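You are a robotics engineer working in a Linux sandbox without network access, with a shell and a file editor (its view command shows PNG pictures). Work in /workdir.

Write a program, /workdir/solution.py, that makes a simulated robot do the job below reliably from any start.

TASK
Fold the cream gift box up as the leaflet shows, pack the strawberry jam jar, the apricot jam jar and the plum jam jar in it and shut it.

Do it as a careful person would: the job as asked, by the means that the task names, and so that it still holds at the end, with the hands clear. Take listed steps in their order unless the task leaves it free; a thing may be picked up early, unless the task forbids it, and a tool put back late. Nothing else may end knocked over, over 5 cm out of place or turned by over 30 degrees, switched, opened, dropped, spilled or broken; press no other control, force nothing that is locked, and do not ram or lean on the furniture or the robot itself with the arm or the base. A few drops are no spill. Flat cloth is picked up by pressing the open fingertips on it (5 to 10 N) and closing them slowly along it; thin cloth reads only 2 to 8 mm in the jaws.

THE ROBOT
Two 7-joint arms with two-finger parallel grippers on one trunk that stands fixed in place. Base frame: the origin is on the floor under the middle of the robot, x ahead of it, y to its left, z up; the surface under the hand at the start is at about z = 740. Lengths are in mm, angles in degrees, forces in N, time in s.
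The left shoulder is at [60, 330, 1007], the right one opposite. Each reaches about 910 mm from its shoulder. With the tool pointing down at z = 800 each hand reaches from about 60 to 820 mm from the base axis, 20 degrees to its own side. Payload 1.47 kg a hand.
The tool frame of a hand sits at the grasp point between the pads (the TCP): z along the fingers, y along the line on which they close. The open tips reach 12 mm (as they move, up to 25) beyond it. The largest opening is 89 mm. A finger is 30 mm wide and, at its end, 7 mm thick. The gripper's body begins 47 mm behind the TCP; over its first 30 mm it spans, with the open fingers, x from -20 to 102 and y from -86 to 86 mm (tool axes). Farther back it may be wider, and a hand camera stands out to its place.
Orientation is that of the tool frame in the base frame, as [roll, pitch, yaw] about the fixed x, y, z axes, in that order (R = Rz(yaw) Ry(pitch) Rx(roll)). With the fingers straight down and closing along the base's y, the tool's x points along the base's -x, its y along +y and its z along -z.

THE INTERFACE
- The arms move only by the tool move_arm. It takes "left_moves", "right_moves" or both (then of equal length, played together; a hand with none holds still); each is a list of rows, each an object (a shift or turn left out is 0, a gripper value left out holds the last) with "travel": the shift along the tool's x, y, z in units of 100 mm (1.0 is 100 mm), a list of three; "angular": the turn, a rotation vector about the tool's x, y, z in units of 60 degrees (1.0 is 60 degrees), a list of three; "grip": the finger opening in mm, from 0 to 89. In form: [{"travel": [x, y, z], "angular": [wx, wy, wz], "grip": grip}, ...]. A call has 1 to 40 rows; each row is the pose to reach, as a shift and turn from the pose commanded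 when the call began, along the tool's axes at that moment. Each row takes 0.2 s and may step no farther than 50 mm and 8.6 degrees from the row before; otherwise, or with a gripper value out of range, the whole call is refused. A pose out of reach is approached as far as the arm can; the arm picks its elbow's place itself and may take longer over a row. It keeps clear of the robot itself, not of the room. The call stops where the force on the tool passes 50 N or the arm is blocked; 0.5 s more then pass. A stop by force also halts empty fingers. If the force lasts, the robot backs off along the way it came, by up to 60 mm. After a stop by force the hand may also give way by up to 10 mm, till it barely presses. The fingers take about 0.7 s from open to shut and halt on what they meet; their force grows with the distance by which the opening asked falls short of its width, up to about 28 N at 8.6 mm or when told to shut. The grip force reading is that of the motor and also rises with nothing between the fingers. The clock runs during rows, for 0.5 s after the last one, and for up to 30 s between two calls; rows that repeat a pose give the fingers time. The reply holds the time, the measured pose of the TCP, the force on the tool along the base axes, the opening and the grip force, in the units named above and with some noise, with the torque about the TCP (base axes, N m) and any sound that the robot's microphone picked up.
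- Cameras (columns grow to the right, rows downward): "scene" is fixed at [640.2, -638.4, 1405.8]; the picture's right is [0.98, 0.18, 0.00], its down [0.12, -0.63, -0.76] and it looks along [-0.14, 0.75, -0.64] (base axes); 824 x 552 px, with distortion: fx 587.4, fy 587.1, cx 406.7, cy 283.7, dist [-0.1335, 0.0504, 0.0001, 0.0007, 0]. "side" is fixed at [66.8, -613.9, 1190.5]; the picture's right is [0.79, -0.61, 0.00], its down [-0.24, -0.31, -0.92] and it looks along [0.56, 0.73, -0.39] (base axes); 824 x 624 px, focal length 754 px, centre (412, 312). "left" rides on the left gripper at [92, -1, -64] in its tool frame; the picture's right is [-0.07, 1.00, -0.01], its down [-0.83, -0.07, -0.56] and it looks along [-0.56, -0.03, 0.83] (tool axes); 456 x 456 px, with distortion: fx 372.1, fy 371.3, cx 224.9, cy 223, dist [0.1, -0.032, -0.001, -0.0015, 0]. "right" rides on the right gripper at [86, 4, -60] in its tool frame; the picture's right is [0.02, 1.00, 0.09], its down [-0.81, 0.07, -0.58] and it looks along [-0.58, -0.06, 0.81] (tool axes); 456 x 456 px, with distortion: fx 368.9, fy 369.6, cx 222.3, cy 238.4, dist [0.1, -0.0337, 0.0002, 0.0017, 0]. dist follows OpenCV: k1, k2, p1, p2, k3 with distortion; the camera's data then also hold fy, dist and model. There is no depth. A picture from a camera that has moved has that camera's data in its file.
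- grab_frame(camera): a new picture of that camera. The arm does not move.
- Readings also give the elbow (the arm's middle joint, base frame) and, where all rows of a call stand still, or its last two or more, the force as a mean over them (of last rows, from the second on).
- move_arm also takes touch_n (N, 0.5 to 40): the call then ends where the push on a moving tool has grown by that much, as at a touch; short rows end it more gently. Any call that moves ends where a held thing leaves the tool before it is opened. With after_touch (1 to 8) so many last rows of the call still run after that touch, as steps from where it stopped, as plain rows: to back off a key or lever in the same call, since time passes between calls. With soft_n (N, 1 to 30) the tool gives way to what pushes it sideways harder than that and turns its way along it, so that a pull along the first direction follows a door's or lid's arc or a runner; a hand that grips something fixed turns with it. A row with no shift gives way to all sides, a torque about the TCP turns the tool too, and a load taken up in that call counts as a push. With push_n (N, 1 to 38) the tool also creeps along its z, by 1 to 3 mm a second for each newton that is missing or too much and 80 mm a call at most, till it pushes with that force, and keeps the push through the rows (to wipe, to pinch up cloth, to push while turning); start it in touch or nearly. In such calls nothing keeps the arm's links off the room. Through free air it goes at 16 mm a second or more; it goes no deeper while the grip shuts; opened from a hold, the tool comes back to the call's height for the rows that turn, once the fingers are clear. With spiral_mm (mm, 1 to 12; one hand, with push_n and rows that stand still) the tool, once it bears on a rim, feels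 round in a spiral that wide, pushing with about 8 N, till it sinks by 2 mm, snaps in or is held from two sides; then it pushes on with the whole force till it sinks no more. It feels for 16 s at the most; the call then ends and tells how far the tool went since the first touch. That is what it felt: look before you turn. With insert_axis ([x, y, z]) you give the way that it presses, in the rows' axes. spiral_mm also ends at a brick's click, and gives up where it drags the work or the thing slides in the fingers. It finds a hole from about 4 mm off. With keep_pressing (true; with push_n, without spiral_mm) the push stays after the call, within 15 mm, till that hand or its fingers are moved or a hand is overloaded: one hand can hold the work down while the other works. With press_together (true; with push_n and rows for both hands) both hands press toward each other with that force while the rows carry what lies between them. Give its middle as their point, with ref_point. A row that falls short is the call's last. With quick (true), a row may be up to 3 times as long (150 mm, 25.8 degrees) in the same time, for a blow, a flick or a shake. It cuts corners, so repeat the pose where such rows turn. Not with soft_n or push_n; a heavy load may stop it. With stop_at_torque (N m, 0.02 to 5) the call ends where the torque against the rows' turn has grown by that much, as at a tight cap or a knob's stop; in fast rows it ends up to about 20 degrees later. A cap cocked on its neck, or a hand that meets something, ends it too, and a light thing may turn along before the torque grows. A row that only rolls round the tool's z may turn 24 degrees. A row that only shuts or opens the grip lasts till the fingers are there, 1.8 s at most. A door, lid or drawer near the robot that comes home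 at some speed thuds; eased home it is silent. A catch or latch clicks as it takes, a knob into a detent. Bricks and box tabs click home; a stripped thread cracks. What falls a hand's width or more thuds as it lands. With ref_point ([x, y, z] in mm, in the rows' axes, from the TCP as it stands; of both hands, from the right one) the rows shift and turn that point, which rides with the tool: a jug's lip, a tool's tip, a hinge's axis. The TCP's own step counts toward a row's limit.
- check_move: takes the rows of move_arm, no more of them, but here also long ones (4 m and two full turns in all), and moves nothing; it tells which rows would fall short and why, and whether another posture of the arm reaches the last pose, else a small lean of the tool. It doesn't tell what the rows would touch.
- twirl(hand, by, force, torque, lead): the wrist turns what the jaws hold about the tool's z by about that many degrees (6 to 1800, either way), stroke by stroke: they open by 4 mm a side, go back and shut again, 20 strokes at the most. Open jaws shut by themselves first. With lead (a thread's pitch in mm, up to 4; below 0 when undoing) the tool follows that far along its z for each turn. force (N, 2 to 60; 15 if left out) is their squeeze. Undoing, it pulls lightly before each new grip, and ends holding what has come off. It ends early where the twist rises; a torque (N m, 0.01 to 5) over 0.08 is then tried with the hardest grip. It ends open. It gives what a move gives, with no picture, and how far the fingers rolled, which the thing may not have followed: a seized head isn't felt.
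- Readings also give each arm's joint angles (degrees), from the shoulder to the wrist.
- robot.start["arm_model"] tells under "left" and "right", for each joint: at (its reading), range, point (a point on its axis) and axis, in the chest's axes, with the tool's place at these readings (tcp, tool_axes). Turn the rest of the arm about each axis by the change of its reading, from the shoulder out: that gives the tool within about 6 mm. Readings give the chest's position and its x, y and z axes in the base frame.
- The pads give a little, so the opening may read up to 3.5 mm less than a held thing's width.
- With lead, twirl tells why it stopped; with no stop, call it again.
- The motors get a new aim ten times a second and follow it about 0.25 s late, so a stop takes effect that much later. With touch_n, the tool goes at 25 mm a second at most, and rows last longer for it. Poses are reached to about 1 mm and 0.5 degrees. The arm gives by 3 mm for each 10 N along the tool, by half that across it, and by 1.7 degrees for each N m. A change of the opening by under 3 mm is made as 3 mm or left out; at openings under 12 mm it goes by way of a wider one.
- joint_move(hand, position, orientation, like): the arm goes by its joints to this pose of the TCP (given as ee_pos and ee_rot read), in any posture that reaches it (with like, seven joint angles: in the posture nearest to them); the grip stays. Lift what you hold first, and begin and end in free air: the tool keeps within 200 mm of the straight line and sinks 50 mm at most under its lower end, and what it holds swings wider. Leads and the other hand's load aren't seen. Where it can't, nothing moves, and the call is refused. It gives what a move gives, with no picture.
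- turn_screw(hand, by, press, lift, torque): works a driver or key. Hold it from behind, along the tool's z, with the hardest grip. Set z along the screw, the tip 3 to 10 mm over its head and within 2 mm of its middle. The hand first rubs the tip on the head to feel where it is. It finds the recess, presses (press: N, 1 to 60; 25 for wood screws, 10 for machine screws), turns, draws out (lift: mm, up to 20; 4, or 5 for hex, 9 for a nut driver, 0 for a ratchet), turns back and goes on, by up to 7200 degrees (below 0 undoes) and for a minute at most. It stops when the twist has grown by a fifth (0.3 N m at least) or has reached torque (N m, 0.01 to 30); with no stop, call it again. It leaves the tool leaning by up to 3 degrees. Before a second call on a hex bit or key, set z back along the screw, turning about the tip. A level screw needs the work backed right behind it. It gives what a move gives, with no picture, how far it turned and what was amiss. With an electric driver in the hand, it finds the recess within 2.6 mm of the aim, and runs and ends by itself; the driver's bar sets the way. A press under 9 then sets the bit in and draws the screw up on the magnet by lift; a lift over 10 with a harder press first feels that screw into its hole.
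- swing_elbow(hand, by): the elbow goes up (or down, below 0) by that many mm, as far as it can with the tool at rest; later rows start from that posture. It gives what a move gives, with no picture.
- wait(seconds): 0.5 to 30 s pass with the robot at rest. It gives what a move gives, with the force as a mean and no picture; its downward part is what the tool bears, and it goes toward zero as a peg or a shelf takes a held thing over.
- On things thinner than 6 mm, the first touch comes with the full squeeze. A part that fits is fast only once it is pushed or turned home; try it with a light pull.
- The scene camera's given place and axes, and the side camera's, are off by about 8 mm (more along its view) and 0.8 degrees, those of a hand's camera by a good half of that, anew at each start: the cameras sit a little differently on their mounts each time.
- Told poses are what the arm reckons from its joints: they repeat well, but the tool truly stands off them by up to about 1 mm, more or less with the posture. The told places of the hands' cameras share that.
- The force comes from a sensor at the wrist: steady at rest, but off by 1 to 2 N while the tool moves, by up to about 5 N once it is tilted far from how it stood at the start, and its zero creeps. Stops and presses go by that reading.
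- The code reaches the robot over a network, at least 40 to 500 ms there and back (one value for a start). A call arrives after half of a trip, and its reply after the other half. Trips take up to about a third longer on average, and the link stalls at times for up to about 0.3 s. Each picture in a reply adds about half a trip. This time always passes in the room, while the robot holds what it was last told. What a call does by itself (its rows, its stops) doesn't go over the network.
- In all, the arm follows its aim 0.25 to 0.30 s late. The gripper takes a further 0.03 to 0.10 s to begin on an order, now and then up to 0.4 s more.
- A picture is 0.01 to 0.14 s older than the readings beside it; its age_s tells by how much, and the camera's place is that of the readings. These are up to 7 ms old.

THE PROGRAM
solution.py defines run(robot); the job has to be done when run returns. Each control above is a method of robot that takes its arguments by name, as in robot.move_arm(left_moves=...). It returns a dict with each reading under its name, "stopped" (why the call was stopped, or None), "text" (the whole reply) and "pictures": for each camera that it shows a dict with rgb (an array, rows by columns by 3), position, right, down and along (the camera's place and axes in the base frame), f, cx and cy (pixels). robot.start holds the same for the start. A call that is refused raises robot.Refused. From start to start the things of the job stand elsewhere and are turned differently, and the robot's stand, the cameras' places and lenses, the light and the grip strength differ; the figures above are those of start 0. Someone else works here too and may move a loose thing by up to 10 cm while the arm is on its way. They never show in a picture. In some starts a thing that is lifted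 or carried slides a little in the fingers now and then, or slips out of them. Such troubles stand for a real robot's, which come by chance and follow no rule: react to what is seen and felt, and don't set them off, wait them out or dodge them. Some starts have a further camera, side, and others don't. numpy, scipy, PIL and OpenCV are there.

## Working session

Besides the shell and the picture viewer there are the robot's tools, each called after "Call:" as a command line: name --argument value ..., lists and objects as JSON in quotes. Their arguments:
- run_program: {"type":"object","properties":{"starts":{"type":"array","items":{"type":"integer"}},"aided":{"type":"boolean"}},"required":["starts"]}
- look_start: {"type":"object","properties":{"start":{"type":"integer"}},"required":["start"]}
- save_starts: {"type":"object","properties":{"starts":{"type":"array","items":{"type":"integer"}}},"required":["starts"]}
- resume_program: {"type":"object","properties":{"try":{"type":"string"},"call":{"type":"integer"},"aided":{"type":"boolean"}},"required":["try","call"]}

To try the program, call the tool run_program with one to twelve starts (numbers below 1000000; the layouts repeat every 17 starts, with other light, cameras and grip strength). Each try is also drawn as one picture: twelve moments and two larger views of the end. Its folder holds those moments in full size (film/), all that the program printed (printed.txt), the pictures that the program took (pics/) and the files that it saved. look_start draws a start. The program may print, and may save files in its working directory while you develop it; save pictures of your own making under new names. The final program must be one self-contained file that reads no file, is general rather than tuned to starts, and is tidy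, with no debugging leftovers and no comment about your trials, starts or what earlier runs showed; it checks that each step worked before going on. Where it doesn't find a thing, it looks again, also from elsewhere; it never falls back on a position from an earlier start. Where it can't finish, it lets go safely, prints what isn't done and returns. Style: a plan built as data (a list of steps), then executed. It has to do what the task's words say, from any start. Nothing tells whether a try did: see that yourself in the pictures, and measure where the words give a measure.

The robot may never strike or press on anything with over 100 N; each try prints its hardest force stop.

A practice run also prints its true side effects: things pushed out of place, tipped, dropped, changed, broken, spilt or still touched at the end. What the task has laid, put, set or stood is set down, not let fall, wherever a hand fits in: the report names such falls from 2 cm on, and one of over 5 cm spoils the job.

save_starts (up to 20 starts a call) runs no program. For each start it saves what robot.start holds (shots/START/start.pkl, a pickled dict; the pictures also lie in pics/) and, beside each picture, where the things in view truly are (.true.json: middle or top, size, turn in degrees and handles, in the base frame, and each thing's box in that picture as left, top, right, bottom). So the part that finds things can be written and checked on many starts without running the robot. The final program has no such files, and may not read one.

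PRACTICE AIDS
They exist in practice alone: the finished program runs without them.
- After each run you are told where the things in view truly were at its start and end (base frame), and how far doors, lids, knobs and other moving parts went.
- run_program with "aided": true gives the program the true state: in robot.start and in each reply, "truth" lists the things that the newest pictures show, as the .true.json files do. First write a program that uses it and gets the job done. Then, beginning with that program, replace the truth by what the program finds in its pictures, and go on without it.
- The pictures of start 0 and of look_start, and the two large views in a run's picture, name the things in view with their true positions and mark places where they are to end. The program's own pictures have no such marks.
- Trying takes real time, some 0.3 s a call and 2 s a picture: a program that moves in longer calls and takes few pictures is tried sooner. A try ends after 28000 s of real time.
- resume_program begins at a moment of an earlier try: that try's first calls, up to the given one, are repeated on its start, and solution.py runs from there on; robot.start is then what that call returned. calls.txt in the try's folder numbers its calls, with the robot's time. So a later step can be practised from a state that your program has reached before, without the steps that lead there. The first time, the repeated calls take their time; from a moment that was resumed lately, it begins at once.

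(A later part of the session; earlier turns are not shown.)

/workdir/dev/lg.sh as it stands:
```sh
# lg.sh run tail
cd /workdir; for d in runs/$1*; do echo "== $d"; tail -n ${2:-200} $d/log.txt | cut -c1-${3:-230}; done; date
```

Call:
run_program --starts '[6,1]' --aided true

```text
start 6: the program ran to its end; ended at 79 s after 45 calls; force stops 0; side effects: jam box right side is still touched; picture: runs/050_start6/film.png
truly, at the start (base frame, mm): cream gift box middle [468.0, -100.0, 737.0], turned -95.0 degrees; strawberry jam jar middle [633.0, 334.0, 754.0], turned -119.0 degrees; cream gift box inside top [472.0, -100.0, 738.0], turned -95.0 degrees; apricot jam jar middle [428.0, 387.0, 754.0], turned -32.0 degrees; plum jam jar middle [647.0, 236.0, 754.0], turned -134.0 degrees; cream gift box front wall middle [383.0, -92.0, 737.0], turned to 0.0 degrees (shut 90.0, open 0.0); cream gift box left outer wall middle [479.0, 22.0, 737.0], turned to -0.0 degrees (shut 90.0, open 0.0); cream gift box back wall middle [553.0, -107.0, 737.0], turned to -0.0 degrees (shut 90.0, open 0.0); cream gift box left front ear middle [394.0, 22.0, 737.0], turned to -0.0 degrees (shut 90.0, open 0.0); cream gift box left wall top middle [482.0, 55.0, 737.0], turned to 0.0 degrees (shut 90.0, open 0.0); cream gift box left back ear middle [562.0, 7.0, 737.0], turned to 0.0 degrees (shut 90.0, open 0.0); cream gift box right outer wall middle [457.0, -222.0, 737.0], turned to -0.0 degrees (shut 90.0, open 0.0); cream gift box right front ear middle [374.0, -206.0, 737.0], turned to -0.0 degrees (shut 90.0, open 0.0); cream gift box left inner wall middle [485.0, 86.0, 737.0], turned to 0.0 degrees (shut 90.0, open 0.0); cream gift box right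 back ear middle [541.0, -222.0, 737.0], turned to 0.0 degrees (shut 90.0, open 0.0); cream gift box right wall top middle [454.0, -254.0, 737.0], turned to 0.0 degrees (shut 90.0, open 0.0)
truly, at the end (base frame, mm): cream gift box middle [468.0, -100.0, 737.0], turned -95.0 degrees; strawberry jam jar middle [633.0, 334.0, 754.0], turned -119.0 degrees; cream gift box inside top [472.0, -100.0, 738.0], turned -95.0 degrees; apricot jam jar middle [428.0, 387.0, 754.0], turned -32.0 degrees; plum jam jar middle [668.0, 208.0, 754.0], turned -137.0 degrees; cream gift box right outer wall middle [457.0, -222.0, 737.0], turned to -0.0 degrees (shut 90.0, open 0.0); cream gift box right wall top middle [454.0, -254.0, 737.0], turned to 0.0 degrees (shut 90.0, open 0.0); cream gift box right inner wall middle [451.0, -286.0, 737.0], turned to 0.0 degrees (shut 90.0, open 0.0); cream gift box right back ear middle [541.0, -222.0, 737.0], turned to 0.0 degrees (shut 90.0, open 0.0); cream gift box right front ear middle [374.0, -206.0, 737.0], turned to 0.0 degrees (shut 90.0, open 0.0); cream gift box back wall middle [553.0, -107.0, 737.0], turned to -0.0 degrees (shut 90.0, open 0.0); cream gift box front wall middle [383.0, -92.0, 737.0], turned to 0.0 degrees (shut 90.0, open 0.0); new cartridge middle [560.0, -350.0, 774.0], turned -49.0 degrees; cream gift box right lid wing middle [628.0, -218.0, 737.0], turned to 0.0 degrees (shut 90.0, open 0.0); cream gift box lid middle [637.0, -115.0, 737.0], turned to 0.0 degrees (shut 90.0, open 0.0); cartridge middle [651.0, -365.0, 774.0], turned -96.0 degrees
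truly, parts that move: cream gift box front wall turns from 90 (shut) to 0 (open) degrees: 0 at the start, 0 to 0 on the way, 0 at the end; cream gift box left outer wall turns from 90 (shut) to 0 (open) degrees: -0 at the start, -0 to -0 on the way, -0 at the end; cream gift box back wall turns from 90 (shut) to 0 (open) degrees: -0 at the start, -0 to -0 on the way, -0 at the end; cream gift box left front ear turns from 90 (shut) to 0 (open) degrees: -0 at the start, -0 to -0 on the way, -0 at the end; cream gift box left wall top turns from 90 (shut) to 0 (open) degrees: 0 at the start, 0 to 0 on the way, 0 at the end; cream gift box left back ear turns from 90 (shut) to 0 (open) degrees: 0 at the start, 0 to 0 on the way, 0 at the end; cream gift box right outer wall turns from 90 (shut) to 0 (open) degrees: -0 at the start, -0 to -0 on the way, -0 at the end; cream gift box right front ear turns from 90 (shut) to 0 (open) degrees: -0 at the start, -0 to -0 on the way, 0 at the end

start 1: the program ran to its end; ended at 88 s after 68 calls; force stops 0; side effects: none; picture: runs/050_start1/film.png
truly, at the start (base frame, mm): cream gift box middle [474.0, -67.0, 737.0], turned -167.0 degrees; strawberry jam jar middle [620.0, 97.0, 754.0], turned -87.0 degrees; cream gift box inside top [475.0, -71.0, 738.0], turned -167.0 degrees; apricot jam jar middle [505.0, 171.0, 754.0], turned 65.0 degrees; plum jam jar middle [455.0, 208.0, 754.0], turned -17.0 degrees; cream gift box left front ear middle [567.0, 40.0, 737.0], turned to -0.0 degrees (shut 90.0, open 0.0); cream gift box back wall middle [493.0, -151.0, 737.0], turned to 0.0 degrees (shut 90.0, open 0.0); cream gift box right back ear middle [381.0, -175.0, 737.0], turned to -0.0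 degrees (shut 90.0, open 0.0); cream gift box right outer wall middle [354.0, -95.0, 737.0], turned to -0.0 degrees (shut 90.0, open 0.0); cream gift box right lid wing middle [411.0, -257.0, 737.0], turned to 0.0 degrees (shut 90.0, open 0.0); cream gift box lid middle [512.0, -233.0, 737.0], turned to -0.0 degrees (shut 90.0, open 0.0); cream gift box right wall top middle [323.0, -102.0, 737.0], turned to -0.0 degrees (shut 90.0, open 0.0); cream gift box right inner wall middle [292.0, -109.0, 737.0], turned to -0.0 degrees (shut 90.0, open 0.0); cream gift box front wall middle [455.0, 16.0, 737.0], turned to 0.0 degrees (shut 90.0, open 0.0); cream gift box left back ear middle [605.0, -124.0, 737.0], turned to -0.0 degrees (shut 90.0, open 0.0); cream gift box right front ear middle [343.0, -11.0, 737.0], turned to 0.0 degrees (shut 90.0, open 0.0)
truly, at the end (base frame, mm): cream gift box middle [474.0, -67.0, 737.0], turned -167.0 degrees; strawberry jam jar middle [620.0, 97.0, 754.0], turned -87.0 degrees; cream gift box inside top [475.0, -71.0, 738.0], turned -167.0 degrees; apricot jam jar middle [505.0, 171.0, 754.0], turned 65.0 degrees; plum jam jar middle [528.0, 356.0, 754.0], turned -71.0 degrees; cream gift box left front ear middle [567.0, 40.0, 737.0], turned to -0.0 degrees (shut 90.0, open 0.0); cream gift box front wall middle [455.0, 16.0, 737.0], turned to 0.0 degrees (shut 90.0, open 0.0); cream gift box left outer wall middle [593.0, -40.0, 737.0], turned to -0.0 degrees (shut 90.0, open 0.0); cream gift box right front ear middle [343.0, -11.0, 737.0], turned to 0.0 degrees (shut 90.0, open 0.0); cream gift box left wall top middle [625.0, -33.0, 737.0], turned to 0.0 degrees (shut 90.0, open 0.0); cream gift box left inner wall middle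 [656.0, -26.0, 737.0], turned to 0.0 degrees (shut 90.0, open 0.0); cream gift box lid middle [512.0, -233.0, 737.0], turned to -0.0 degrees (shut 90.0, open 0.0); cream gift box back wall middle [493.0, -151.0, 737.0], turned to 0.0 degrees (shut 90.0, open 0.0); cream gift box right lid wing middle [411.0, -257.0, 737.0], turned to 0.0 degrees (shut 90.0, open 0.0); cream gift box left lid wing middle [613.0, -210.0, 737.0], turned to 0.0 degrees (shut 90.0, open 0.0); cream gift box tuck flap middle [530.0, -311.0, 737.0], turned to 0.0 degrees (shut 90.0, open 0.0)
truly, parts that move: cream gift box left front ear turns from 90 (shut) to 0 (open) degrees: -0 at the start, -0 to -0 on the way, -0 at the end; cream gift box back wall turns from 90 (shut) to 0 (open) degrees: 0 at the start, 0 to 0 on the way, 0 at the end; cream gift box right back ear turns from 90 (shut) to 0 (open) degrees: -0 at the start, -0 to -0 on the way, -0 at the end; cream gift box right outer wall turns from 90 (shut) to 0 (open) degrees: -0 at the start, -0 to -0 on the way, -0 at the end; cream gift box right lid wing turns from 90 (shut) to 0 (open) degrees: 0 at the start, 0 to 0 on the way, 0 at the end; cream gift box lid turns from 90 (shut) to 0 (open) degrees: -0 at the start, -0 to -0 on the way, -0 at the end; cream gift box right wall top turns from 90 (shut) to 0 (open) degrees: -0 at the start, -0 to -0 on the way, -0 at the end; cream gift box right inner wall turns from 90 (shut) to 0 (open) degrees: -0 at the start, -0 to -0 on the way, -0 at the end
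```

```bash
cd /workdir && sh dev/lg.sh 050
```

```text
== runs/050_start1
0 [0] t=0 find the blank and the jars
     err[ 1.  -0.8  0.5  0.1]  work [437.5  22.5 735.7 -92. ] jars [456. 206.] [503. 169.] [619.  97.]
1 [20] t=15 set aside the jars that are in the way
   SETBACK a jar is no longer to be seen
HALT
== runs/050_start6
0 [0] t=0 find the blank and the jars
     err[ 0.3  0.2  1.8 -0.2]  work [442.5   7.5 737.  -92. ] jars [429. 388.] [648. 235.] [634. 333.]
1 [20] t=21 set aside the jars that are in the way
2 [36] t=63 slide the blank to the work place
 loc 1304 1.00 err[ 0.3 0.3 1.8 -0.1] 
Traceback (most recent call last):
  File "solution.py", line 1606, in run
    try: _run(robot); print('END')
         ~~~~^^^^^^^
  File "solution.py", line 1513, in run
    take_step(job, step)
    ~~~~~~~~~^^^^^^^^^^^
  File "solution.py", line 1582, in take_step
    try: _take(job, step)
         ~~~~~^^^^^^^^^^^
  File "solution.py", line 1502, in take_step
    step.action(Hands(job, *step.hands), *step.arguments)
    ~~~~~~~~~~~^^^^^^^^^^^^^^^^^^^^^^^^^^^^^^^^^^^^^^^^^^
  File "solution.py", line 968, in slide_blank
    slide_stroke(hands, shift * min(1, 90 / max(distance, 1)), np.clip(turn, -most, most))
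    ~~~~~~~~~~~~^^^^^^^^^^^^^^^^^^^^^^^^^^^^^^^^^^^^^^^^^^^^^^^^^^^^^^^^^^^^^^^^^^^^^^^^^^
  File "solution.py", line 948, in slide_stroke
    path = [swung(point + (level - CARD - 5) * EZ, axes, BLANK_MIDDLE, EZ, t * turn) for t in np.linspace(0, 1 / FOLLOWS, 9)]
                                                                                                                 ^^^^^^^
NameError: name 'FOLLOWS' is not defined

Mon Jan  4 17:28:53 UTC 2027
```

```bash
cd /workdir && ls && ls src dev && wc -l src/*.py && cat src/a_base.py
```

```text
__pycache__
dev
pics
runs
shots
solution.py
src
start0
dev:
cam.py
dedupe.py
e1.py
e2.py
e3.py
e4.py
e5.py
e6.py
lg.sh
lib0.py
log.sh
mk.py
mk.sh
mont.py
off.py
prim.py
s1.py
shim.py
t1.py
t2.py
t3.py
t4.py
t5.py
t6.py
t7.py
t8.py
t9.py
v
x1.py

src:
a_base.py
b_model.py
c_vision.py
d_job.py
e_prepare.py
f_jars.py
g_fold.py
h_plan.py
  229 src/a_base.py
  153 src/b_model.py
  312 src/c_vision.py
  129 src/d_job.py
  157 src/e_prepare.py
  123 src/f_jars.py
  327 src/g_fold.py
   83 src/h_plan.py
 1513 total
"""Fold a cardboard gift box, pack three jam jars in it and shut it.

Lengths are in mm, angles in degrees, forces in N. The box frame has its origin
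on the table under the middle of the box's base, with X to the right, Y toward
the lid and Z up. Hand movements are written for the right hand in that frame
and are mirrored for the left hand. The steps of the job are listed in PLAN.
"""
import re
from collections import namedtuple

import cv2
import numpy as np
from scipy import ndimage
from scipy.spatial import cKDTree
from scipy.spatial.transform import Rotation

LEFT, RIGHT = "left", "right"
HANDS = (LEFT, RIGHT)
SIGN = {LEFT: -1, RIGHT: 1}
OTHER = {LEFT: RIGHT, RIGHT: LEFT}
EX, EY, EZ = np.eye(3)


class Setback(Exception):
    """A step went wrong."""


# ---------------------------------------------------------------- geometry

def vec(*values):
    return np.array(values, float)


def unit(v):
    return np.asarray(v, float) / np.linalg.norm(v, axis=-1, keepdims=True)


def sind(angle):
    return np.sin(np.radians(angle))


def cosd(angle):
    return np.cos(np.radians(angle))


def wrap(angle):
    return (angle + 180) % 360 - 180


def heading(azimuth):
    return vec(cosd(azimuth), sind(azimuth), 0)


def azimuth_of(v):
    return np.degrees(np.arctan2(v[1], v[0]))


def rot(axis, angle):
    x, y, z = unit(axis)
    cross = np.array([[0, -z, y], [z, 0, -x], [-y, x, 0]])
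    return np.eye(3) + sind(angle) * cross + (1 - cosd(angle)) * cross @ cross


def down(azimuth):
    """Fingers straight down, with the hand's camera toward the azimuth."""
    x = heading(azimuth)
    return np.column_stack([x, np.cross(-EZ, x), -EZ])


def lean(axes, azimuth, angle):
    """Tilt a hand so that its wrist goes toward the azimuth."""
    return rot(heading(azimuth + 90), angle) @ axes


def swung(point, axes, pivot, axis, angle):
    """A point and orientation, turned about a hinge."""
    turn = rot(axis, angle)
    return vec(*pivot) + turn @ (vec(*point) - pivot), turn @ axes


def finger_reach(opening):
    """How far the fingertips stand beyond the TCP."""
    return np.sqrt(55 ** 2 - (opening / 2 - 9) ** 2) - 30


# ---------------------------------------------------------------- the robot

Pose = namedtuple("Pose", "position axes opening")


class Kinematics:
    """Forward and inverse kinematics of one arm."""

    def __init__(self, start, hand):
        model, chest = start["arm_model"][hand], vec(*start["chest position"])
        self.home = np.array(model["at"])
        self.points = np.array(model["point"]) + chest
        self.joint_axes = unit(model["axis"])
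        self.tcp = vec(*model["tcp"]) + chest
        self.tool = Rotation.from_matrix(np.transpose(model["tool_axes"])).as_matrix()
        self.shoulder = self.points[0]
        self.roll_sign = np.sign(self.joint_axes[6] @ self.tool[:, 2])

    def forward(self, joints):
        """The TCP, the tool's axes, and a point and the axis of each joint."""
        turn, shift, points, axes = np.eye(3), np.zeros(3), [], []
        for point, axis, angle in zip(self.points, self.joint_axes, joints - self.home):
            points.append(turn @ point + shift)
            axes.append(turn @ axis)
            own = rot(axis, angle)
            shift = shift + turn @ (point - own @ point)
            turn = turn @ own
        return turn @ self.tcp + shift, turn @ self.tool, np.array(points), np.array(axes)

    def inverse(self, position, axes):
        """Joint angles with the elbow up, and by how much they miss the pose."""
        wrist = position - 247 * axes[:, 2] - self.shoulder
        joints = vec(azimuth_of(wrist) * self.joint_axes[0][2], 10, 0, 100, 0, 70, 0)
        free = [0, 1, 3, 4, 5]
        for _ in range(30):
            tcp, tool, points, spins = self.forward(joints)
            error = np.r_[position - tcp, 300 * np.cross(tool[:, 2], axes[:, 2])]
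            if np.linalg.norm(error) < 0.1:
                break
            tilts = spins - np.outer(spins @ tool[:, 2], tool[:, 2])
            jacobian = np.vstack([np.cross(spins, tcp - points).T, 300 * tilts.T])[:, free]
            step = np.degrees(np.linalg.solve(jacobian.T @ jacobian + 100 * np.eye(5), jacobian.T @ error))
            joints[free] += step * min(1, 20 / np.abs(step).max())
        joints[6] = azimuth_of((tool[:, 0] @ axes[:, 0], np.cross(tool[:, 0], axes[:, 0]) @ spins[6]))
        return joints, np.linalg.norm(error)


class Rig:
    """Both arms, driven along poses in the base frame."""

    MAX_ROWS = 40

    def __init__(self, robot, start):
        self.robot = robot
        self.reply = robot.start
        self.arms = {hand: Kinematics(start, hand) for hand in HANDS}
        self.aim = {hand: self.pose(hand) for hand in HANDS}
        self.clicks = 0

    def pose(self, hand):
        axes = Rotation.from_euler("xyz", self.reply[hand + "_ee_rot"], degrees=True).as_matrix()
        return Pose(vec(*self.reply[hand + "_ee_pos"]), axes, self.reply[hand + "_grip_width"])

    def joints(self, hand):
        return vec(*self.reply[hand + "_joint angles"])

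    def force(self, hand):
        return vec(*self.reply.get(hand + "_mean force", self.reply[hand + "_force"]))

    def adopt_measured_pose(self, hand):
        self.aim[hand] = self.pose(hand)._replace(opening=self.aim[hand].opening)

    def settle(self):
        self.reply = self.robot.wait(seconds=0.5)

    def move(self, paths, step=40, turn=8, rest=0, **options):
        """Follow one list of poses per hand. Returns why the arms stopped early, or None."""
        rows = self._interpolate(paths, step, turn)
        rows += rows[-1:] * rest
        while rows:
            batch = rows[:self.MAX_ROWS]
            moves = {hand + "_moves": [self._relative(hand, row[hand]) for row in batch] for hand in paths}
            self.reply = self.robot.move_arm(**moves, **options)
            self.clicks += str(self.reply.get("heard")).count("click")
            self.aim.update(batch[-1])
            stopped, done = self.reply["stopped"], len(batch)
            if stopped or "push_n" in options:
                for hand in paths:
                    self.adopt_measured_pose(hand)
            if stopped:
                row = re.search(r"row (\d+)", stopped)
                if "held thing left" not in stopped:
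                    return stopped
                done = max(1, int(row.group(1)) - 1) if row else done
                rest_of_paths = {hand: [row[hand] for row in rows[done:]] for hand in paths}
                rows, done = self._interpolate(rest_of_paths, step + 1, turn + 0.5), 0
            rows = rows[done:]
        return None

    def travel(self, goals, quick=True):
        """Go through free air, rolling each wrist the way that its range allows."""
        paths = {hand: self._route(hand, goal) for hand, goal in goals.items()}
        pace = dict(step=70, turn=20, quick=True) if quick else {}
        stopped = self.move(paths, rest=1, **pace)
        for hand, goal in goals.items():
            miss = np.linalg.norm(self.pose(hand).position - goal.position)
            if miss > 3:
                self.adopt_measured_pose(hand)
            if stopped or miss > 25:
                raise Setback(stopped or f"the {hand} hand did not get to its place")

    def _route(self, hand, goal):
        arm, start = self.arms[hand], self.aim[hand]
        normal = np.cross(start.axes[:, 2], goal.axes[:, 2]) + 1e-9
        tilt = azimuth_of((start.axes[:, 2] @ goal.axes[:, 2], np.linalg.norm(normal)))
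        roll = azimuth_of(((rot(normal, tilt) @ start.axes).T @ goal.axes)[:, 0])
        needed = (arm.inverse(goal.position, goal.axes)[0][6] - self.joints(hand)[6]) * arm.roll_sign
        roll += 360 * np.round((needed - roll) / 360)
        return [Pose(start.position + t * (goal.position - start.position),
                     rot(normal, t * tilt) @ start.axes @ rot(EZ, t * roll),
                     start.opening + t * (goal.opening - start.opening)) for t in (1 / 3, 2 / 3, 1)]

    def _interpolate(self, paths, step, turn):
        rows, here = [], {hand: self.aim[hand] for hand in paths}
        for goals in zip(*paths.values()):
            there = dict(zip(paths, goals))
            shifts = {hand: there[hand].position - here[hand].position for hand in paths}
            turns = {hand: Rotation.from_matrix(here[hand].axes.T @ there[hand].axes).as_rotvec()
                     for hand in paths}
            count = max(max(np.linalg.norm(shifts[hand]) / step, np.degrees(np.linalg.norm(turns[hand])) / turn)
                        for hand in paths)
            for t in np.linspace(0, 1, max(1, int(np.ceil(count))) + 1)[1:]:
                rows.append({hand: Pose(here[hand].position + t * shifts[hand],
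                                        here[hand].axes @ Rotation.from_rotvec(t * turns[hand]).as_matrix(),
                                        (1 - t) * here[hand].opening + t * there[hand].opening)
                             for hand in paths})
            here = there
        return rows

    def _relative(self, hand, pose):
        position, axes, _ = self.aim[hand]
        return {"travel": (axes.T @ (pose.position - position) / 100).tolist(),
                "angular": (Rotation.from_matrix(axes.T @ pose.axes).as_rotvec(degrees=True) / 60).tolist(),
                "grip": float(np.clip(pose.opening, 0, 89))}
```

```bash
cd /workdir && cat src/b_model.py src/c_vision.py
```

```text
# ---------------------------------------------------------------- the box and the jars

CARD = 3.0
HALF_DEPTH = 56.5
SIDE_HINGE = 93.3
WALL_HEIGHT = 58.0
WALL_TOP = 7.0
LID_LENGTH = 109.7
FLAP_LENGTH = 51.0
WING_HINGE = 82.0
JAR_WIDTH = 43.0
JAR_HEIGHT = 40.0
LABEL_SHARE = 0.39

Panel = namedtuple("Panel", "name parent hinge outward outline cuts")


def corner_arc(centre, radius, start, end):
    return [tuple(centre + radius * heading(a)[:2]) for a in np.linspace(start, end, 5)]


def cut_blank():
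    """The flat blank's panels, each with its hinge, outline and anticlockwise cut edges."""
    def mirrored(line, sx, sy):
        return (np.array(line, float) * (sx, sy))[::sx * sy]

    def panel(name, parent, hinge, outward, cuts, sx=1, sy=1, corners=()):
        cuts = [mirrored(line, sx, sy) for line in cuts]
        points = np.vstack(cuts + [mirrored([corner], sx, sy) for corner in corners])
        outline = cv2.convexHull(points.astype(np.float32))[:, 0].astype(float)
        return Panel(name, parent, vec(hinge[0] * sx, hinge[1] * sy, CARD / 2),
                     vec(outward[0] * sx, outward[1] * sy, 0), outline, cuts)

    slot = [(84.2, 17.8), (84.2, 41.6), (88.8, 41.6), (88.8, 17.8), (84.2, 17.8)]
    slots = [mirrored(slot, sx, sy) for sx in (1, -1) for sy in (1, -1)]
    wall = [(90, HALF_DEPTH), (90, 114.3), (-90, 114.3), (-90, HALF_DEPTH)]
    rim = [(90, 114.3), (12, 114.3)]
    flap = [(77.5, 226), *corner_arc((55.5, 254), 22, 0, 90)]
    ear = [(93, 60.2), (138.5, 60.2), (142.1, 64.5), (142.1, 96.2), (118, 110.9), (93, 112)]
    wing = [(88, 118), (98, 122), (109.5, 132), (119.4, 144), (130.8, 163), (130.8, 200.8), (85, 216.5)]
    panels = [
        panel("base", None, (0, 0), (1, 0), slots, corners=[(x, y) for x in (93, -93) for y in (56.5, -56.5)]),
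        panel("front wall", "base", (0, HALF_DEPTH), (0, 1), [rim, mirrored(rim, -1, 1)], sy=-1, corners=wall),
        panel("back wall", "base", (0, HALF_DEPTH), (0, 1), [], corners=wall),
        panel("lid", "back wall", (0, 114.3), (0, 1), [], corners=[(x, y) for x in (82, -82) for y in (114.3, 224)]),
        panel("tuck flap", "lid", (0, 224), (0, 1), [[*flap, *mirrored(flap, -1, 1)]]),
    ]
    for side, sx in SIGN.items():
        outer, top = [(151.3, 57.5), (95, 57.5)], [(158.3, 53.8), (152, 53.8)]
        inner = [[(213.8, 42), (213.8, 50.8), (158.3, 53.8)], [(213.8, 0), (213.8, 17)]]
        panels += [
            panel(f"{side} front ear", "front wall", (90, 0), (1, 0), [ear], sx, -1),
            panel(f"{side} back ear", "back wall", (90, 0), (1, 0), [ear], sx),
            panel(f"{side} outer wall", "base", (SIDE_HINGE, 0), (1, 0), [outer, mirrored(outer, 1, -1)], sx),
            panel(f"{side} wall top", f"{side} outer wall", (151.3, 0), (1, 0), [top, mirrored(top, 1, -1)], sx),
            panel(f"{side} inner wall", f"{side} wall top", (158.3, 0), (1, 0),
                  inner + [mirrored(line, 1, -1) for line in inner], sx),
            panel(f"{side} lid wing", "lid", (WING_HINGE, 0), (1, 0), [wing], sx),
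        ]
    return panels


def sample_cuts(spacing=4):
    """Points along all cut edges: their panel's index, place and outward normal."""
    owners, points, normals = [], [], []
    for index, panel in enumerate(PANELS):
        for line in panel.cuts:
            for a, b in zip(line, line[1:]):
                count = max(1, round(np.linalg.norm(b - a) / spacing))
                for t in (np.arange(count) + 0.5) / count:
                    owners.append(index)
                    points.append(vec(*(a + t * (b - a)), CARD / 2))
                    normals.append(unit(vec(b[1] - a[1], a[0] - b[0], 0)))
    return np.array(owners), np.array(points), np.array(normals)


PANELS = cut_blank()
PANEL_INDEX = {panel.name: index for index, panel in enumerate(PANELS)}
CUT_OWNER, CUT_POINT, CUT_NORMAL = sample_cuts()


class Model:
    """A thing with edges, described by named values."""

    def __init__(self, state):
        self.state = state

    def __getitem__(self, name):
        return self.state.get(name, 0.0)

    def changed(self, values):
        return type(self)({**self.state, **values})

    @property
    def origin(self):
        return vec(self["x"], self["y"], self["z"])


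class Jar(Model):
    """An upright jar: the middle of its lid ("x", "y", "z") and its "width". Its edge is the lid label's."""

    def cut_edges(self, eye):
        normals = np.array([heading(azimuth) for azimuth in range(0, 360, 10)])
        return self.origin + LABEL_SHARE * self["width"] * normals, normals, np.tile(EZ, (len(normals), 1))

    def hides(self, eye, points):
        return np.zeros(len(points), bool)


class Box(Model):
    """Where the box is ("x", "y", "z", "yaw") and how far each panel is folded."""

    @property
    def axes(self):
        return rot(EZ, self["yaw"])

    def to_base(self, points):
        return self.origin + np.asarray(points, float) @ self.axes.T

    def from_base(self, points):
        return (points - self.origin) @ self.axes

    def placements(self):
        """The turn and shift that take each flat panel to its place in the base frame."""
        turns, shifts = [self.axes], [self.origin]
        for panel in PANELS[1:]:
            parent = PANEL_INDEX[panel.parent]
            fold = rot(vec(panel.outward[1], -panel.outward[0], 0), self[panel.name])
            turns.append(turns[parent] @ fold)
            shifts.append(shifts[parent] + turns[parent] @ (panel.hinge - fold @ panel.hinge))
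        return np.array(turns), np.array(shifts)

    def cut_edges(self, eye):
        """Points of the cut edges on the faces turned to the eye, their normals and those of the faces."""
        turns, shifts = self.placements()
        turns = turns[CUT_OWNER]
        points = np.einsum("nij,nj->ni", turns, CUT_POINT) + shifts[CUT_OWNER]
        faces = turns[:, :, 2] * np.sign(np.sum(turns[:, :, 2] * (eye - points), axis=1, keepdims=True))
        return points + faces * CARD / 2, np.einsum("nij,nj->ni", turns, CUT_NORMAL), faces

    def hides(self, eye, points, margin=2):
        """Which of the points lie behind a panel, seen from the eye."""
        hidden = np.zeros(len(points), bool)
        for panel, turn, shift in zip(PANELS, *self.placements()):
            start, ends = (eye - shift) @ turn - CARD / 2 * EZ, (points - shift) @ turn - CARD / 2 * EZ
            behind = ends[:, 2] * np.sign(start[2]) < -1
            share = start[2] / np.where(behind, start[2] - ends[:, 2], 1)
            crossings = (start + share[:, None] * (ends - start))[:, :2]
            sides = unit(np.roll(panel.outline, -1, axis=0) - panel.outline) @ [[0, -1], [1, 0]]
            hidden |= behind & np.all(crossings @ sides.T - np.sum(sides * panel.outline, axis=1) < margin, axis=1)
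        return hidden


# ---------------------------------------------------------------- pictures

ROBOT_FRONT = 170
TABLE_RIM = 12
TINT = np.float32([[1, 1, 0.12], [-1, 0, 0], [0, -1, 0]])
MOUNT_SPREAD = {False: vec(6, 6, 10, 0.7, 0.7, 0.7), True: vec(3, 3, 5, 0.4, 0.4, 0.4)}


def robot_spheres(rig, camera):
    """Spheres (x, y, z, radius) that cover what the camera can see of the robot."""
    spheres = []
    for hand in HANDS:
        position, axes, opening = rig.pose(hand)
        tip = finger_reach(opening)
        parts = [(x, side * (opening / 2 + out), tip - up, radius) for side in (1, -1) for x in (8, -8)
                 for out, up, radius in ((3, 6, 10), (8, 20, 13), (13, 36, 16), (20, 58, 24))]
        if hand != camera:
            parts += [(0, 0, -85, 58), (-45, 0, -95, 30), (90, 0, -80, 32), (55, 0, -110, 20)]
            joints = rig.arms[hand].forward(rig.joints(hand))[2]
            links = [(joints[0] - 267 * EZ, joints[0], 70), (joints[0], joints[3], 85),
                     (joints[3], joints[4], 95), (joints[4], joints[6], 65)]
            spheres += [(*point, radius) for a, b, radius in links for point in np.linspace(a, b, 5)]
        spheres += [(*(position + axes @ part[:3]), part[3]) for part in parts]
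    return np.array(spheres)


class View:
    """A picture and its camera, whose mount is corrected by a shift and a turn."""

    def __init__(self, camera, picture, spheres, mount):
        self.camera, self.picture, self.spheres, self.mount = camera, picture, spheres, mount
        self.rgb = np.asarray(picture["rgb"], np.float32)
        self.told_axes = Rotation.from_matrix(
            np.column_stack([picture[key] for key in ("right", "down", "along")])).as_matrix()
        self._slopes = {}

    @property
    def eye(self):
        return self.picture["position"] + self.told_axes @ self.mount[:3]

    def project(self, points, nudge=np.zeros(6)):
        """Pixels of points in the base frame; points out of view fall outside the picture."""
        axes = self.told_axes @ cv2.Rodrigues(np.radians(self.mount[3:] + nudge[3:]))[0]
        eye = self.eye + self.told_axes @ nudge[:3]
        x, y, z = np.moveaxis((points - eye.astype(points.dtype)) @ axes.astype(points.dtype), -1, 0)
        z = np.maximum(z, 1)
        x, y = x / z, y / z
        k1, k2, p1, p2, k3 = map(float, self.picture.get("dist", [0] * 5))
        r = np.minimum(x * x + y * y, 1.2)
        u = x * k + 2 * p1 * x * y + p2 * (r + 2 * x * x)
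        v = y * k + p1 * (r + 2 * y * y) + 2 * p2 * x * y
        f = float(self.picture["f"])
        return np.stack([f * u + self.picture["cx"], float(self.picture.get("fy", f)) * v + self.picture["cy"]], -1)

    def shows(self, points):
        """Which points are in the picture and not behind the robot."""
        pixels = self.project(points)
        seen = np.all((pixels > 3) & (pixels < vec(*self.rgb.shape[1::-1]) - 4), axis=-1)
        rays = points - self.eye
        lengths = np.sum(rays * rays, axis=-1)
        for *centre, radius in self.spheres:
            centre = centre - self.eye
            along = rays @ centre
            share = np.clip(along / lengths, 0, 1)
            seen &= centre @ centre - 2 * share * along + share * share * lengths > radius * radius
        return seen

    def slopes(self, blur):
        """The gradient of the picture's paleness; with blur, its strength is evened out first."""
        if blur not in self._slopes:
            paleness = self.rgb @ np.float32([0, 0.3, 0.7]) + 12
            slope = np.dstack(np.gradient(cv2.GaussianBlur(paleness, (0, 0), 0.7 + blur / 6))[::-1])
            slope /= cv2.GaussianBlur(paleness, (0, 0), 8)[..., None]
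            if blur:
                slope = cv2.GaussianBlur(slope / (np.linalg.norm(slope, axis=2, keepdims=True) + 0.04), (0, 0), blur)
            self._slopes[blur] = slope
        return self._slopes[blur]


def sample(image, pixels):
    """The image's values at pixels, for an array of pixels of two or three dimensions."""
    grid = np.asarray(pixels, np.float32).reshape(-1, *pixels.shape[-2:])
    values = cv2.remap(image, grid, None, cv2.INTER_LINEAR)
    return values.reshape(pixels.shape[:-1] + image.shape[2:])


Outline = namedtuple("Outline", "index points pixels normals signed")


def visible_outline(model, view, whole=False):
    """The cut edges that a view shows. Those that are signed must be darker on the outside."""
    points, normals, faces = model.cut_edges(view.eye)
    sight, tangents = unit(view.eye - points), np.cross(normals, faces)
    pixels = view.project(points)
    across = unit((view.project(points + tangents) - pixels) @ [[0, -1], [1, 0]] + 1e-9)
    lying = (points[:, 2] < model["z"] + 2 * CARD) & (faces[:, 2] > 0.9)
    signed = lying | (np.sum(normals * sight, axis=1) > 0.25)
    shown = (np.abs(np.sum(tangents * sight, axis=1)) < 0.9) & (np.sum(faces * sight, axis=1) > 0.15)
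    if not whole:
        shown &= view.shows(points) & ~model.hides(view.eye, points)
    index = np.flatnonzero(shown)
    return Outline(index, points[index], pixels[index], across[index], signed[index])


def edge_response(view, outline, blur, pixels):
    slope = sample(view.slopes(blur), pixels)
    across = -(slope[..., 0] * outline.normals[:, 0] + slope[..., 1] * outline.normals[:, 1])
    along = slope[..., 0] * outline.normals[:, 1] - slope[..., 1] * outline.normals[:, 0]
    return np.where(outline.signed, across, np.abs(across)) - 0.5 * np.abs(along)


def match_edges(view, outline, window):
    """For each point, how many pixels outward the likeliest edge lies, and how clear it is (0 to 1)."""
    offsets = np.arange(-window - 0.5, window + 0.6, 0.5)
    response = edge_response(view, outline, 0, outline.pixels + offsets[:, None, None] * outline.normals)
    response = ndimage.gaussian_filter1d(response, 1, axis=0, mode="nearest")
    before, here, after = response[:-2], response[1:-1], response[2:]
    peaks = np.where((here >= before) & (here > after), np.maximum(here, 0), 0)
    best = np.argmax(peaks / (1 + (offsets[1:-1, None] / window) ** 2), axis=0), np.arange(peaks.shape[1])
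    fraction = (after - before)[best] / (2 * np.maximum((2 * here - before - after)[best], 1e-9))
    return offsets[1:-1][best[0]] + 0.5 * np.clip(fraction, -1, 1), np.clip(peaks[best] / 0.03 - 0.3, 0, 1)


def search_place(model, views, reach, turn, step):
    """The place and yaw within reach of the model's at which its outline matches best."""
    offsets = np.arange(-(reach // step), reach // step + 1) * step
    shifts = np.float32([(x, y, 0) for x in offsets for y in offsets])
    blur, best = round(0.6 * step), (-np.inf, model)
    for yaw in model["yaw"] + np.linspace(-turn, turn, 2 * round(2.4 * turn / step) + 1):
        turned, scores = model.changed({"yaw": yaw}), np.zeros(len(shifts))
        for view in views:
            outline = visible_outline(turned, view, whole=reach > 150)
            outline = Outline(*(field[::max(1, round(step / 2.5))] for field in outline))
            if len(outline.index):
                pixels = view.project(outline.points.astype(np.float32) + shifts[:, None])
                scores += edge_response(view, outline, blur, pixels).sum(axis=1)
        if scores.max() > best[0]:
            x, y, _ = model.origin + shifts[scores.argmax()]
            best = scores.max(), turned.changed({"x": x, "y": y})
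    return best[1]


def search_fold(box, views, panel, angles):
    """The box with one panel at that of the angles at which its outline matches best."""
    def score(angle):
        folded = box.changed({panel: angle})
        outlines = [(view, visible_outline(folded, view)) for view in views]
        return sum(np.sum(edge_response(view, outline, 1, outline.pixels) - 0.1)
                   for view, outline in outlines if len(outline.index)) - min(3, abs(angle - box[panel]) / 8)

    return box.changed({panel: max(angles, key=score)})


def fit(model, views, spreads, cameras=(), windows=(8, 5, 3, 2, 2)):
    """Fit the model's values named in spreads, and the mounts of the cameras, to the edges in the views."""
    names, start = list(spreads), model
    mounts = {view.camera: view.mount for view in views if view.camera in cameras}
    spread = np.concatenate([list(spreads.values())] + [MOUNT_SPREAD[camera in HANDS] for camera in mounts])
    for window in windows:
        nudged, rows = [model.changed({name: model[name] + 0.1}) for name in names], []
        for view in views:
            outline = visible_outline(model, view)
            if len(outline.index) < 5:
                continue
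            moved = [view.project(other.cut_edges(view.eye)[0][outline.index]) for other in nudged]
            moved += [view.project(outline.points, nudge * (camera == view.camera))
                      for camera in mounts for nudge in 0.1 * np.eye(6)]
            slopes = 10 * np.sum((np.array(moved) - outline.pixels) * outline.normals, axis=2)
            rows.append(np.column_stack([*match_edges(view, outline, window), slopes.T]))
        if not rows:
            break
        rows = np.vstack(rows)
        drift = np.concatenate([[model[name] - start[name] for name in names], *mounts.values()])
        step = robust_step(rows[:, 2:], rows[:, 0], rows[:, 1], window / 3.5, drift, spread)
        model = model.changed({name: model[name] + change for name, change in zip(names, step)})
        for mount, change in zip(mounts.values(), step[len(names):].reshape(-1, 6)):
            mount += change
    return model


def robust_step(slopes, misses, weights, scale, drift, spread):
    """Least squares that discounts outliers and keeps each value near its start."""
    step = np.zeros(len(spread))
    for _ in range(5):
        weighted = slopes.T * weights / (1 + ((misses - slopes @ step) / scale) ** 2) / max(1, scale) ** 2
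        step = np.linalg.solve(weighted @ slopes + np.diag(spread ** -2.0), weighted @ misses - drift / spread ** 2)
    return step


def agreement(model, views):
    """How many outline points the views show, and the share of them that lie on an edge."""
    hits = [np.zeros(0)]
    for view in views:
        outline = visible_outline(model, view)
        if len(outline.index):
            offset, clarity = match_edges(view, outline, 2)
            hits.append(clarity * (np.abs(offset) < 1.5))
    hits = np.concatenate(hits)
    return len(hits), hits.sum() / max(1, len(hits))


def aim_camera(model, views, camera):
    """Turn a camera's mount until the outline falls roughly on the model's edges in its pictures."""
    views = [view for view in views if view.camera == camera]
    shifts = np.float32([(u, v) for u in range(-26, 27, 2) for v in range(-26, 27, 2)])
    scores = -0.02 * np.sum(shifts ** 2, axis=1)
    for view in views:
        outline = visible_outline(model, view)
        if len(outline.index):
            scores += edge_response(view, outline, 3, outline.pixels + shifts[:, None]).sum(axis=1)
    u, v = np.degrees(shifts[scores.argmax()] / views[0].picture["f"])
    views[0].mount[3:5] += v, -u


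def level_grid(centre, reach, cell):
    offsets = np.arange(-reach, reach, cell) + cell / 2
    return np.float32(centre + np.stack(np.meshgrid(offsets, offsets, [0], indexing="ij"), -1)[:, :, 0])


def top_view(view, grid, box=None):
    """The picture laid on a level grid of points, and where it shows them."""
    points = grid[2::4, 2::4]
    shown = view.shows(points)
    if box:
        shown &= ~box.hides(view.eye, points.reshape(-1, 3)).reshape(shown.shape)
    return sample(view.rgb, view.project(grid)), cv2.resize(np.float32(shown), grid.shape[:2]) > 0.9


def ring_score(image, radius):
    """From -1 to 1: how evenly the image falls off outward on a circle about each pixel."""
    slopes = np.array(np.gradient(cv2.GaussianBlur(image, (0, 0), 0.7)))
    slopes /= np.linalg.norm(slopes, axis=0) + 0.04
    offsets = np.mgrid[-12:13, -12:13]
    distance = np.linalg.norm(offsets, axis=0) + 1e-6
    ring = np.exp(-(distance - radius) ** 2)
    return -sum(cv2.filter2D(slope, -1, offset * ring / distance / ring.sum()) for slope, offset in zip(slopes, offsets))


def find_jars(views, box, like, reach):
    """Up to three jars like the given one and within reach of it: white lid labels with a coloured dot."""
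    cell = 2
    grid = level_grid(like.origin, reach, cell)
    total, weight = np.zeros(grid.shape[:2]), np.full(grid.shape[:2], 0.15)
    for view in views:
        rgb, shown = top_view(view, grid, box)
        whiteness = np.log(rgb[..., 2] + 15) - 0.5 * np.log(rgb[..., 0] + 15)
        label = ring_score(whiteness, LABEL_SHARE * like["width"] / cell)
        dot = ndimage.maximum_filter(-ring_score(whiteness, 0.145 * like["width"] / cell), 7)
        trust = ndimage.minimum_filter(shown, 11) * (1 if view.camera in HANDS else 0.4)
        total += trust * np.minimum(label, dot + 0.15)
        weight += trust
    scores, jars = total / weight, []
    while len(jars) < 3 and scores.max() > 0.45:
        x, y, _ = centre = grid.reshape(-1, 3)[scores.argmax()]
        jars.append(like.changed({"x": float(x), "y": float(y)}))
        scores[np.linalg.norm(grid - centre, axis=2) < 35] = 0
    return jars


class Table:
    """The bare part of the table's top, found by its colour beside the flat blank, and its front edge."""

    CELL, REACH = 5, 800

    def __init__(self, views, box, jars):
        self.grid = grid = level_grid(box.origin, self.REACH, self.CELL)
        covered = box.hides(box.origin + 1e5 * EZ, grid.reshape(-1, 3), margin=8).reshape(grid.shape[:2])
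        beside = ndimage.binary_dilation(covered, iterations=6) & ~covered
        wood = self._like_colour(views, beside) & ~covered
        for jar in jars:
            covered |= np.linalg.norm((grid - jar.origin)[..., :2], axis=2) < 45
        wood = ndimage.binary_opening(wood, iterations=2)
        parts, _ = ndimage.label(ndimage.binary_closing(wood | covered, iterations=1))
        bare = ndimage.binary_fill_holes(parts == parts[len(grid) // 2, len(grid) // 2])
        self.normal, self.edge = self._front_edge(grid[bare & wood])
        free = (bare | (self.depth(grid) < 25)) & (grid[..., 0] > ROBOT_FRONT)
        self.room = self.CELL * ndimage.distance_transform_edt(ndimage.binary_closing(free, iterations=6))

    def _like_colour(self, views, reference):
        votes = np.zeros(reference.shape)
        for camera in {view.camera for view in views}:
            tops = [top_view(view, self.grid) for view in views if view.camera == camera]
            tints = [np.log(cv2.GaussianBlur(rgb, (0, 0), 0.7) + 5) @ TINT for rgb, _ in tops]
            samples = np.vstack([tint[shown & reference] for tint, (_, shown) in zip(tints, tops)])
            if len(samples) > 100:
                for tint, (_, shown) in zip(tints, tops):
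                    alike = np.linalg.norm(tint - np.median(samples, axis=0), axis=2) < 0.17
                    votes += shown * (alike - 0.45)
        return votes > 0

    @staticmethod
    def _front_edge(cells):
        """The line that faces the robot and at which the cells begin most abruptly."""
        lines = []
        for azimuth in range(-70, 71):
            before = np.cumsum(np.histogram(cells @ heading(azimuth), 1000, (0, 1000))[0])
            rise = before[40:] - 3 * before[20:-20] + 2 * before[:-40]
            lines.append((rise.max(), azimuth, rise.argmax() + 20))
        _, azimuth, distance = max(lines)
        return heading(azimuth), distance - TABLE_RIM

    def depth(self, points):
        """How far points lie behind the front edge."""
        return points @ self.normal - self.edge

    def clearance(self, points):
        """How far points lie from anything that stands on or by the table."""
        cells = np.round((points - self.grid[0, 0])[..., :2] / self.CELL).astype(int).clip(0, len(self.grid) - 1)
        return self.room[cells[..., 0], cells[..., 1]]
```

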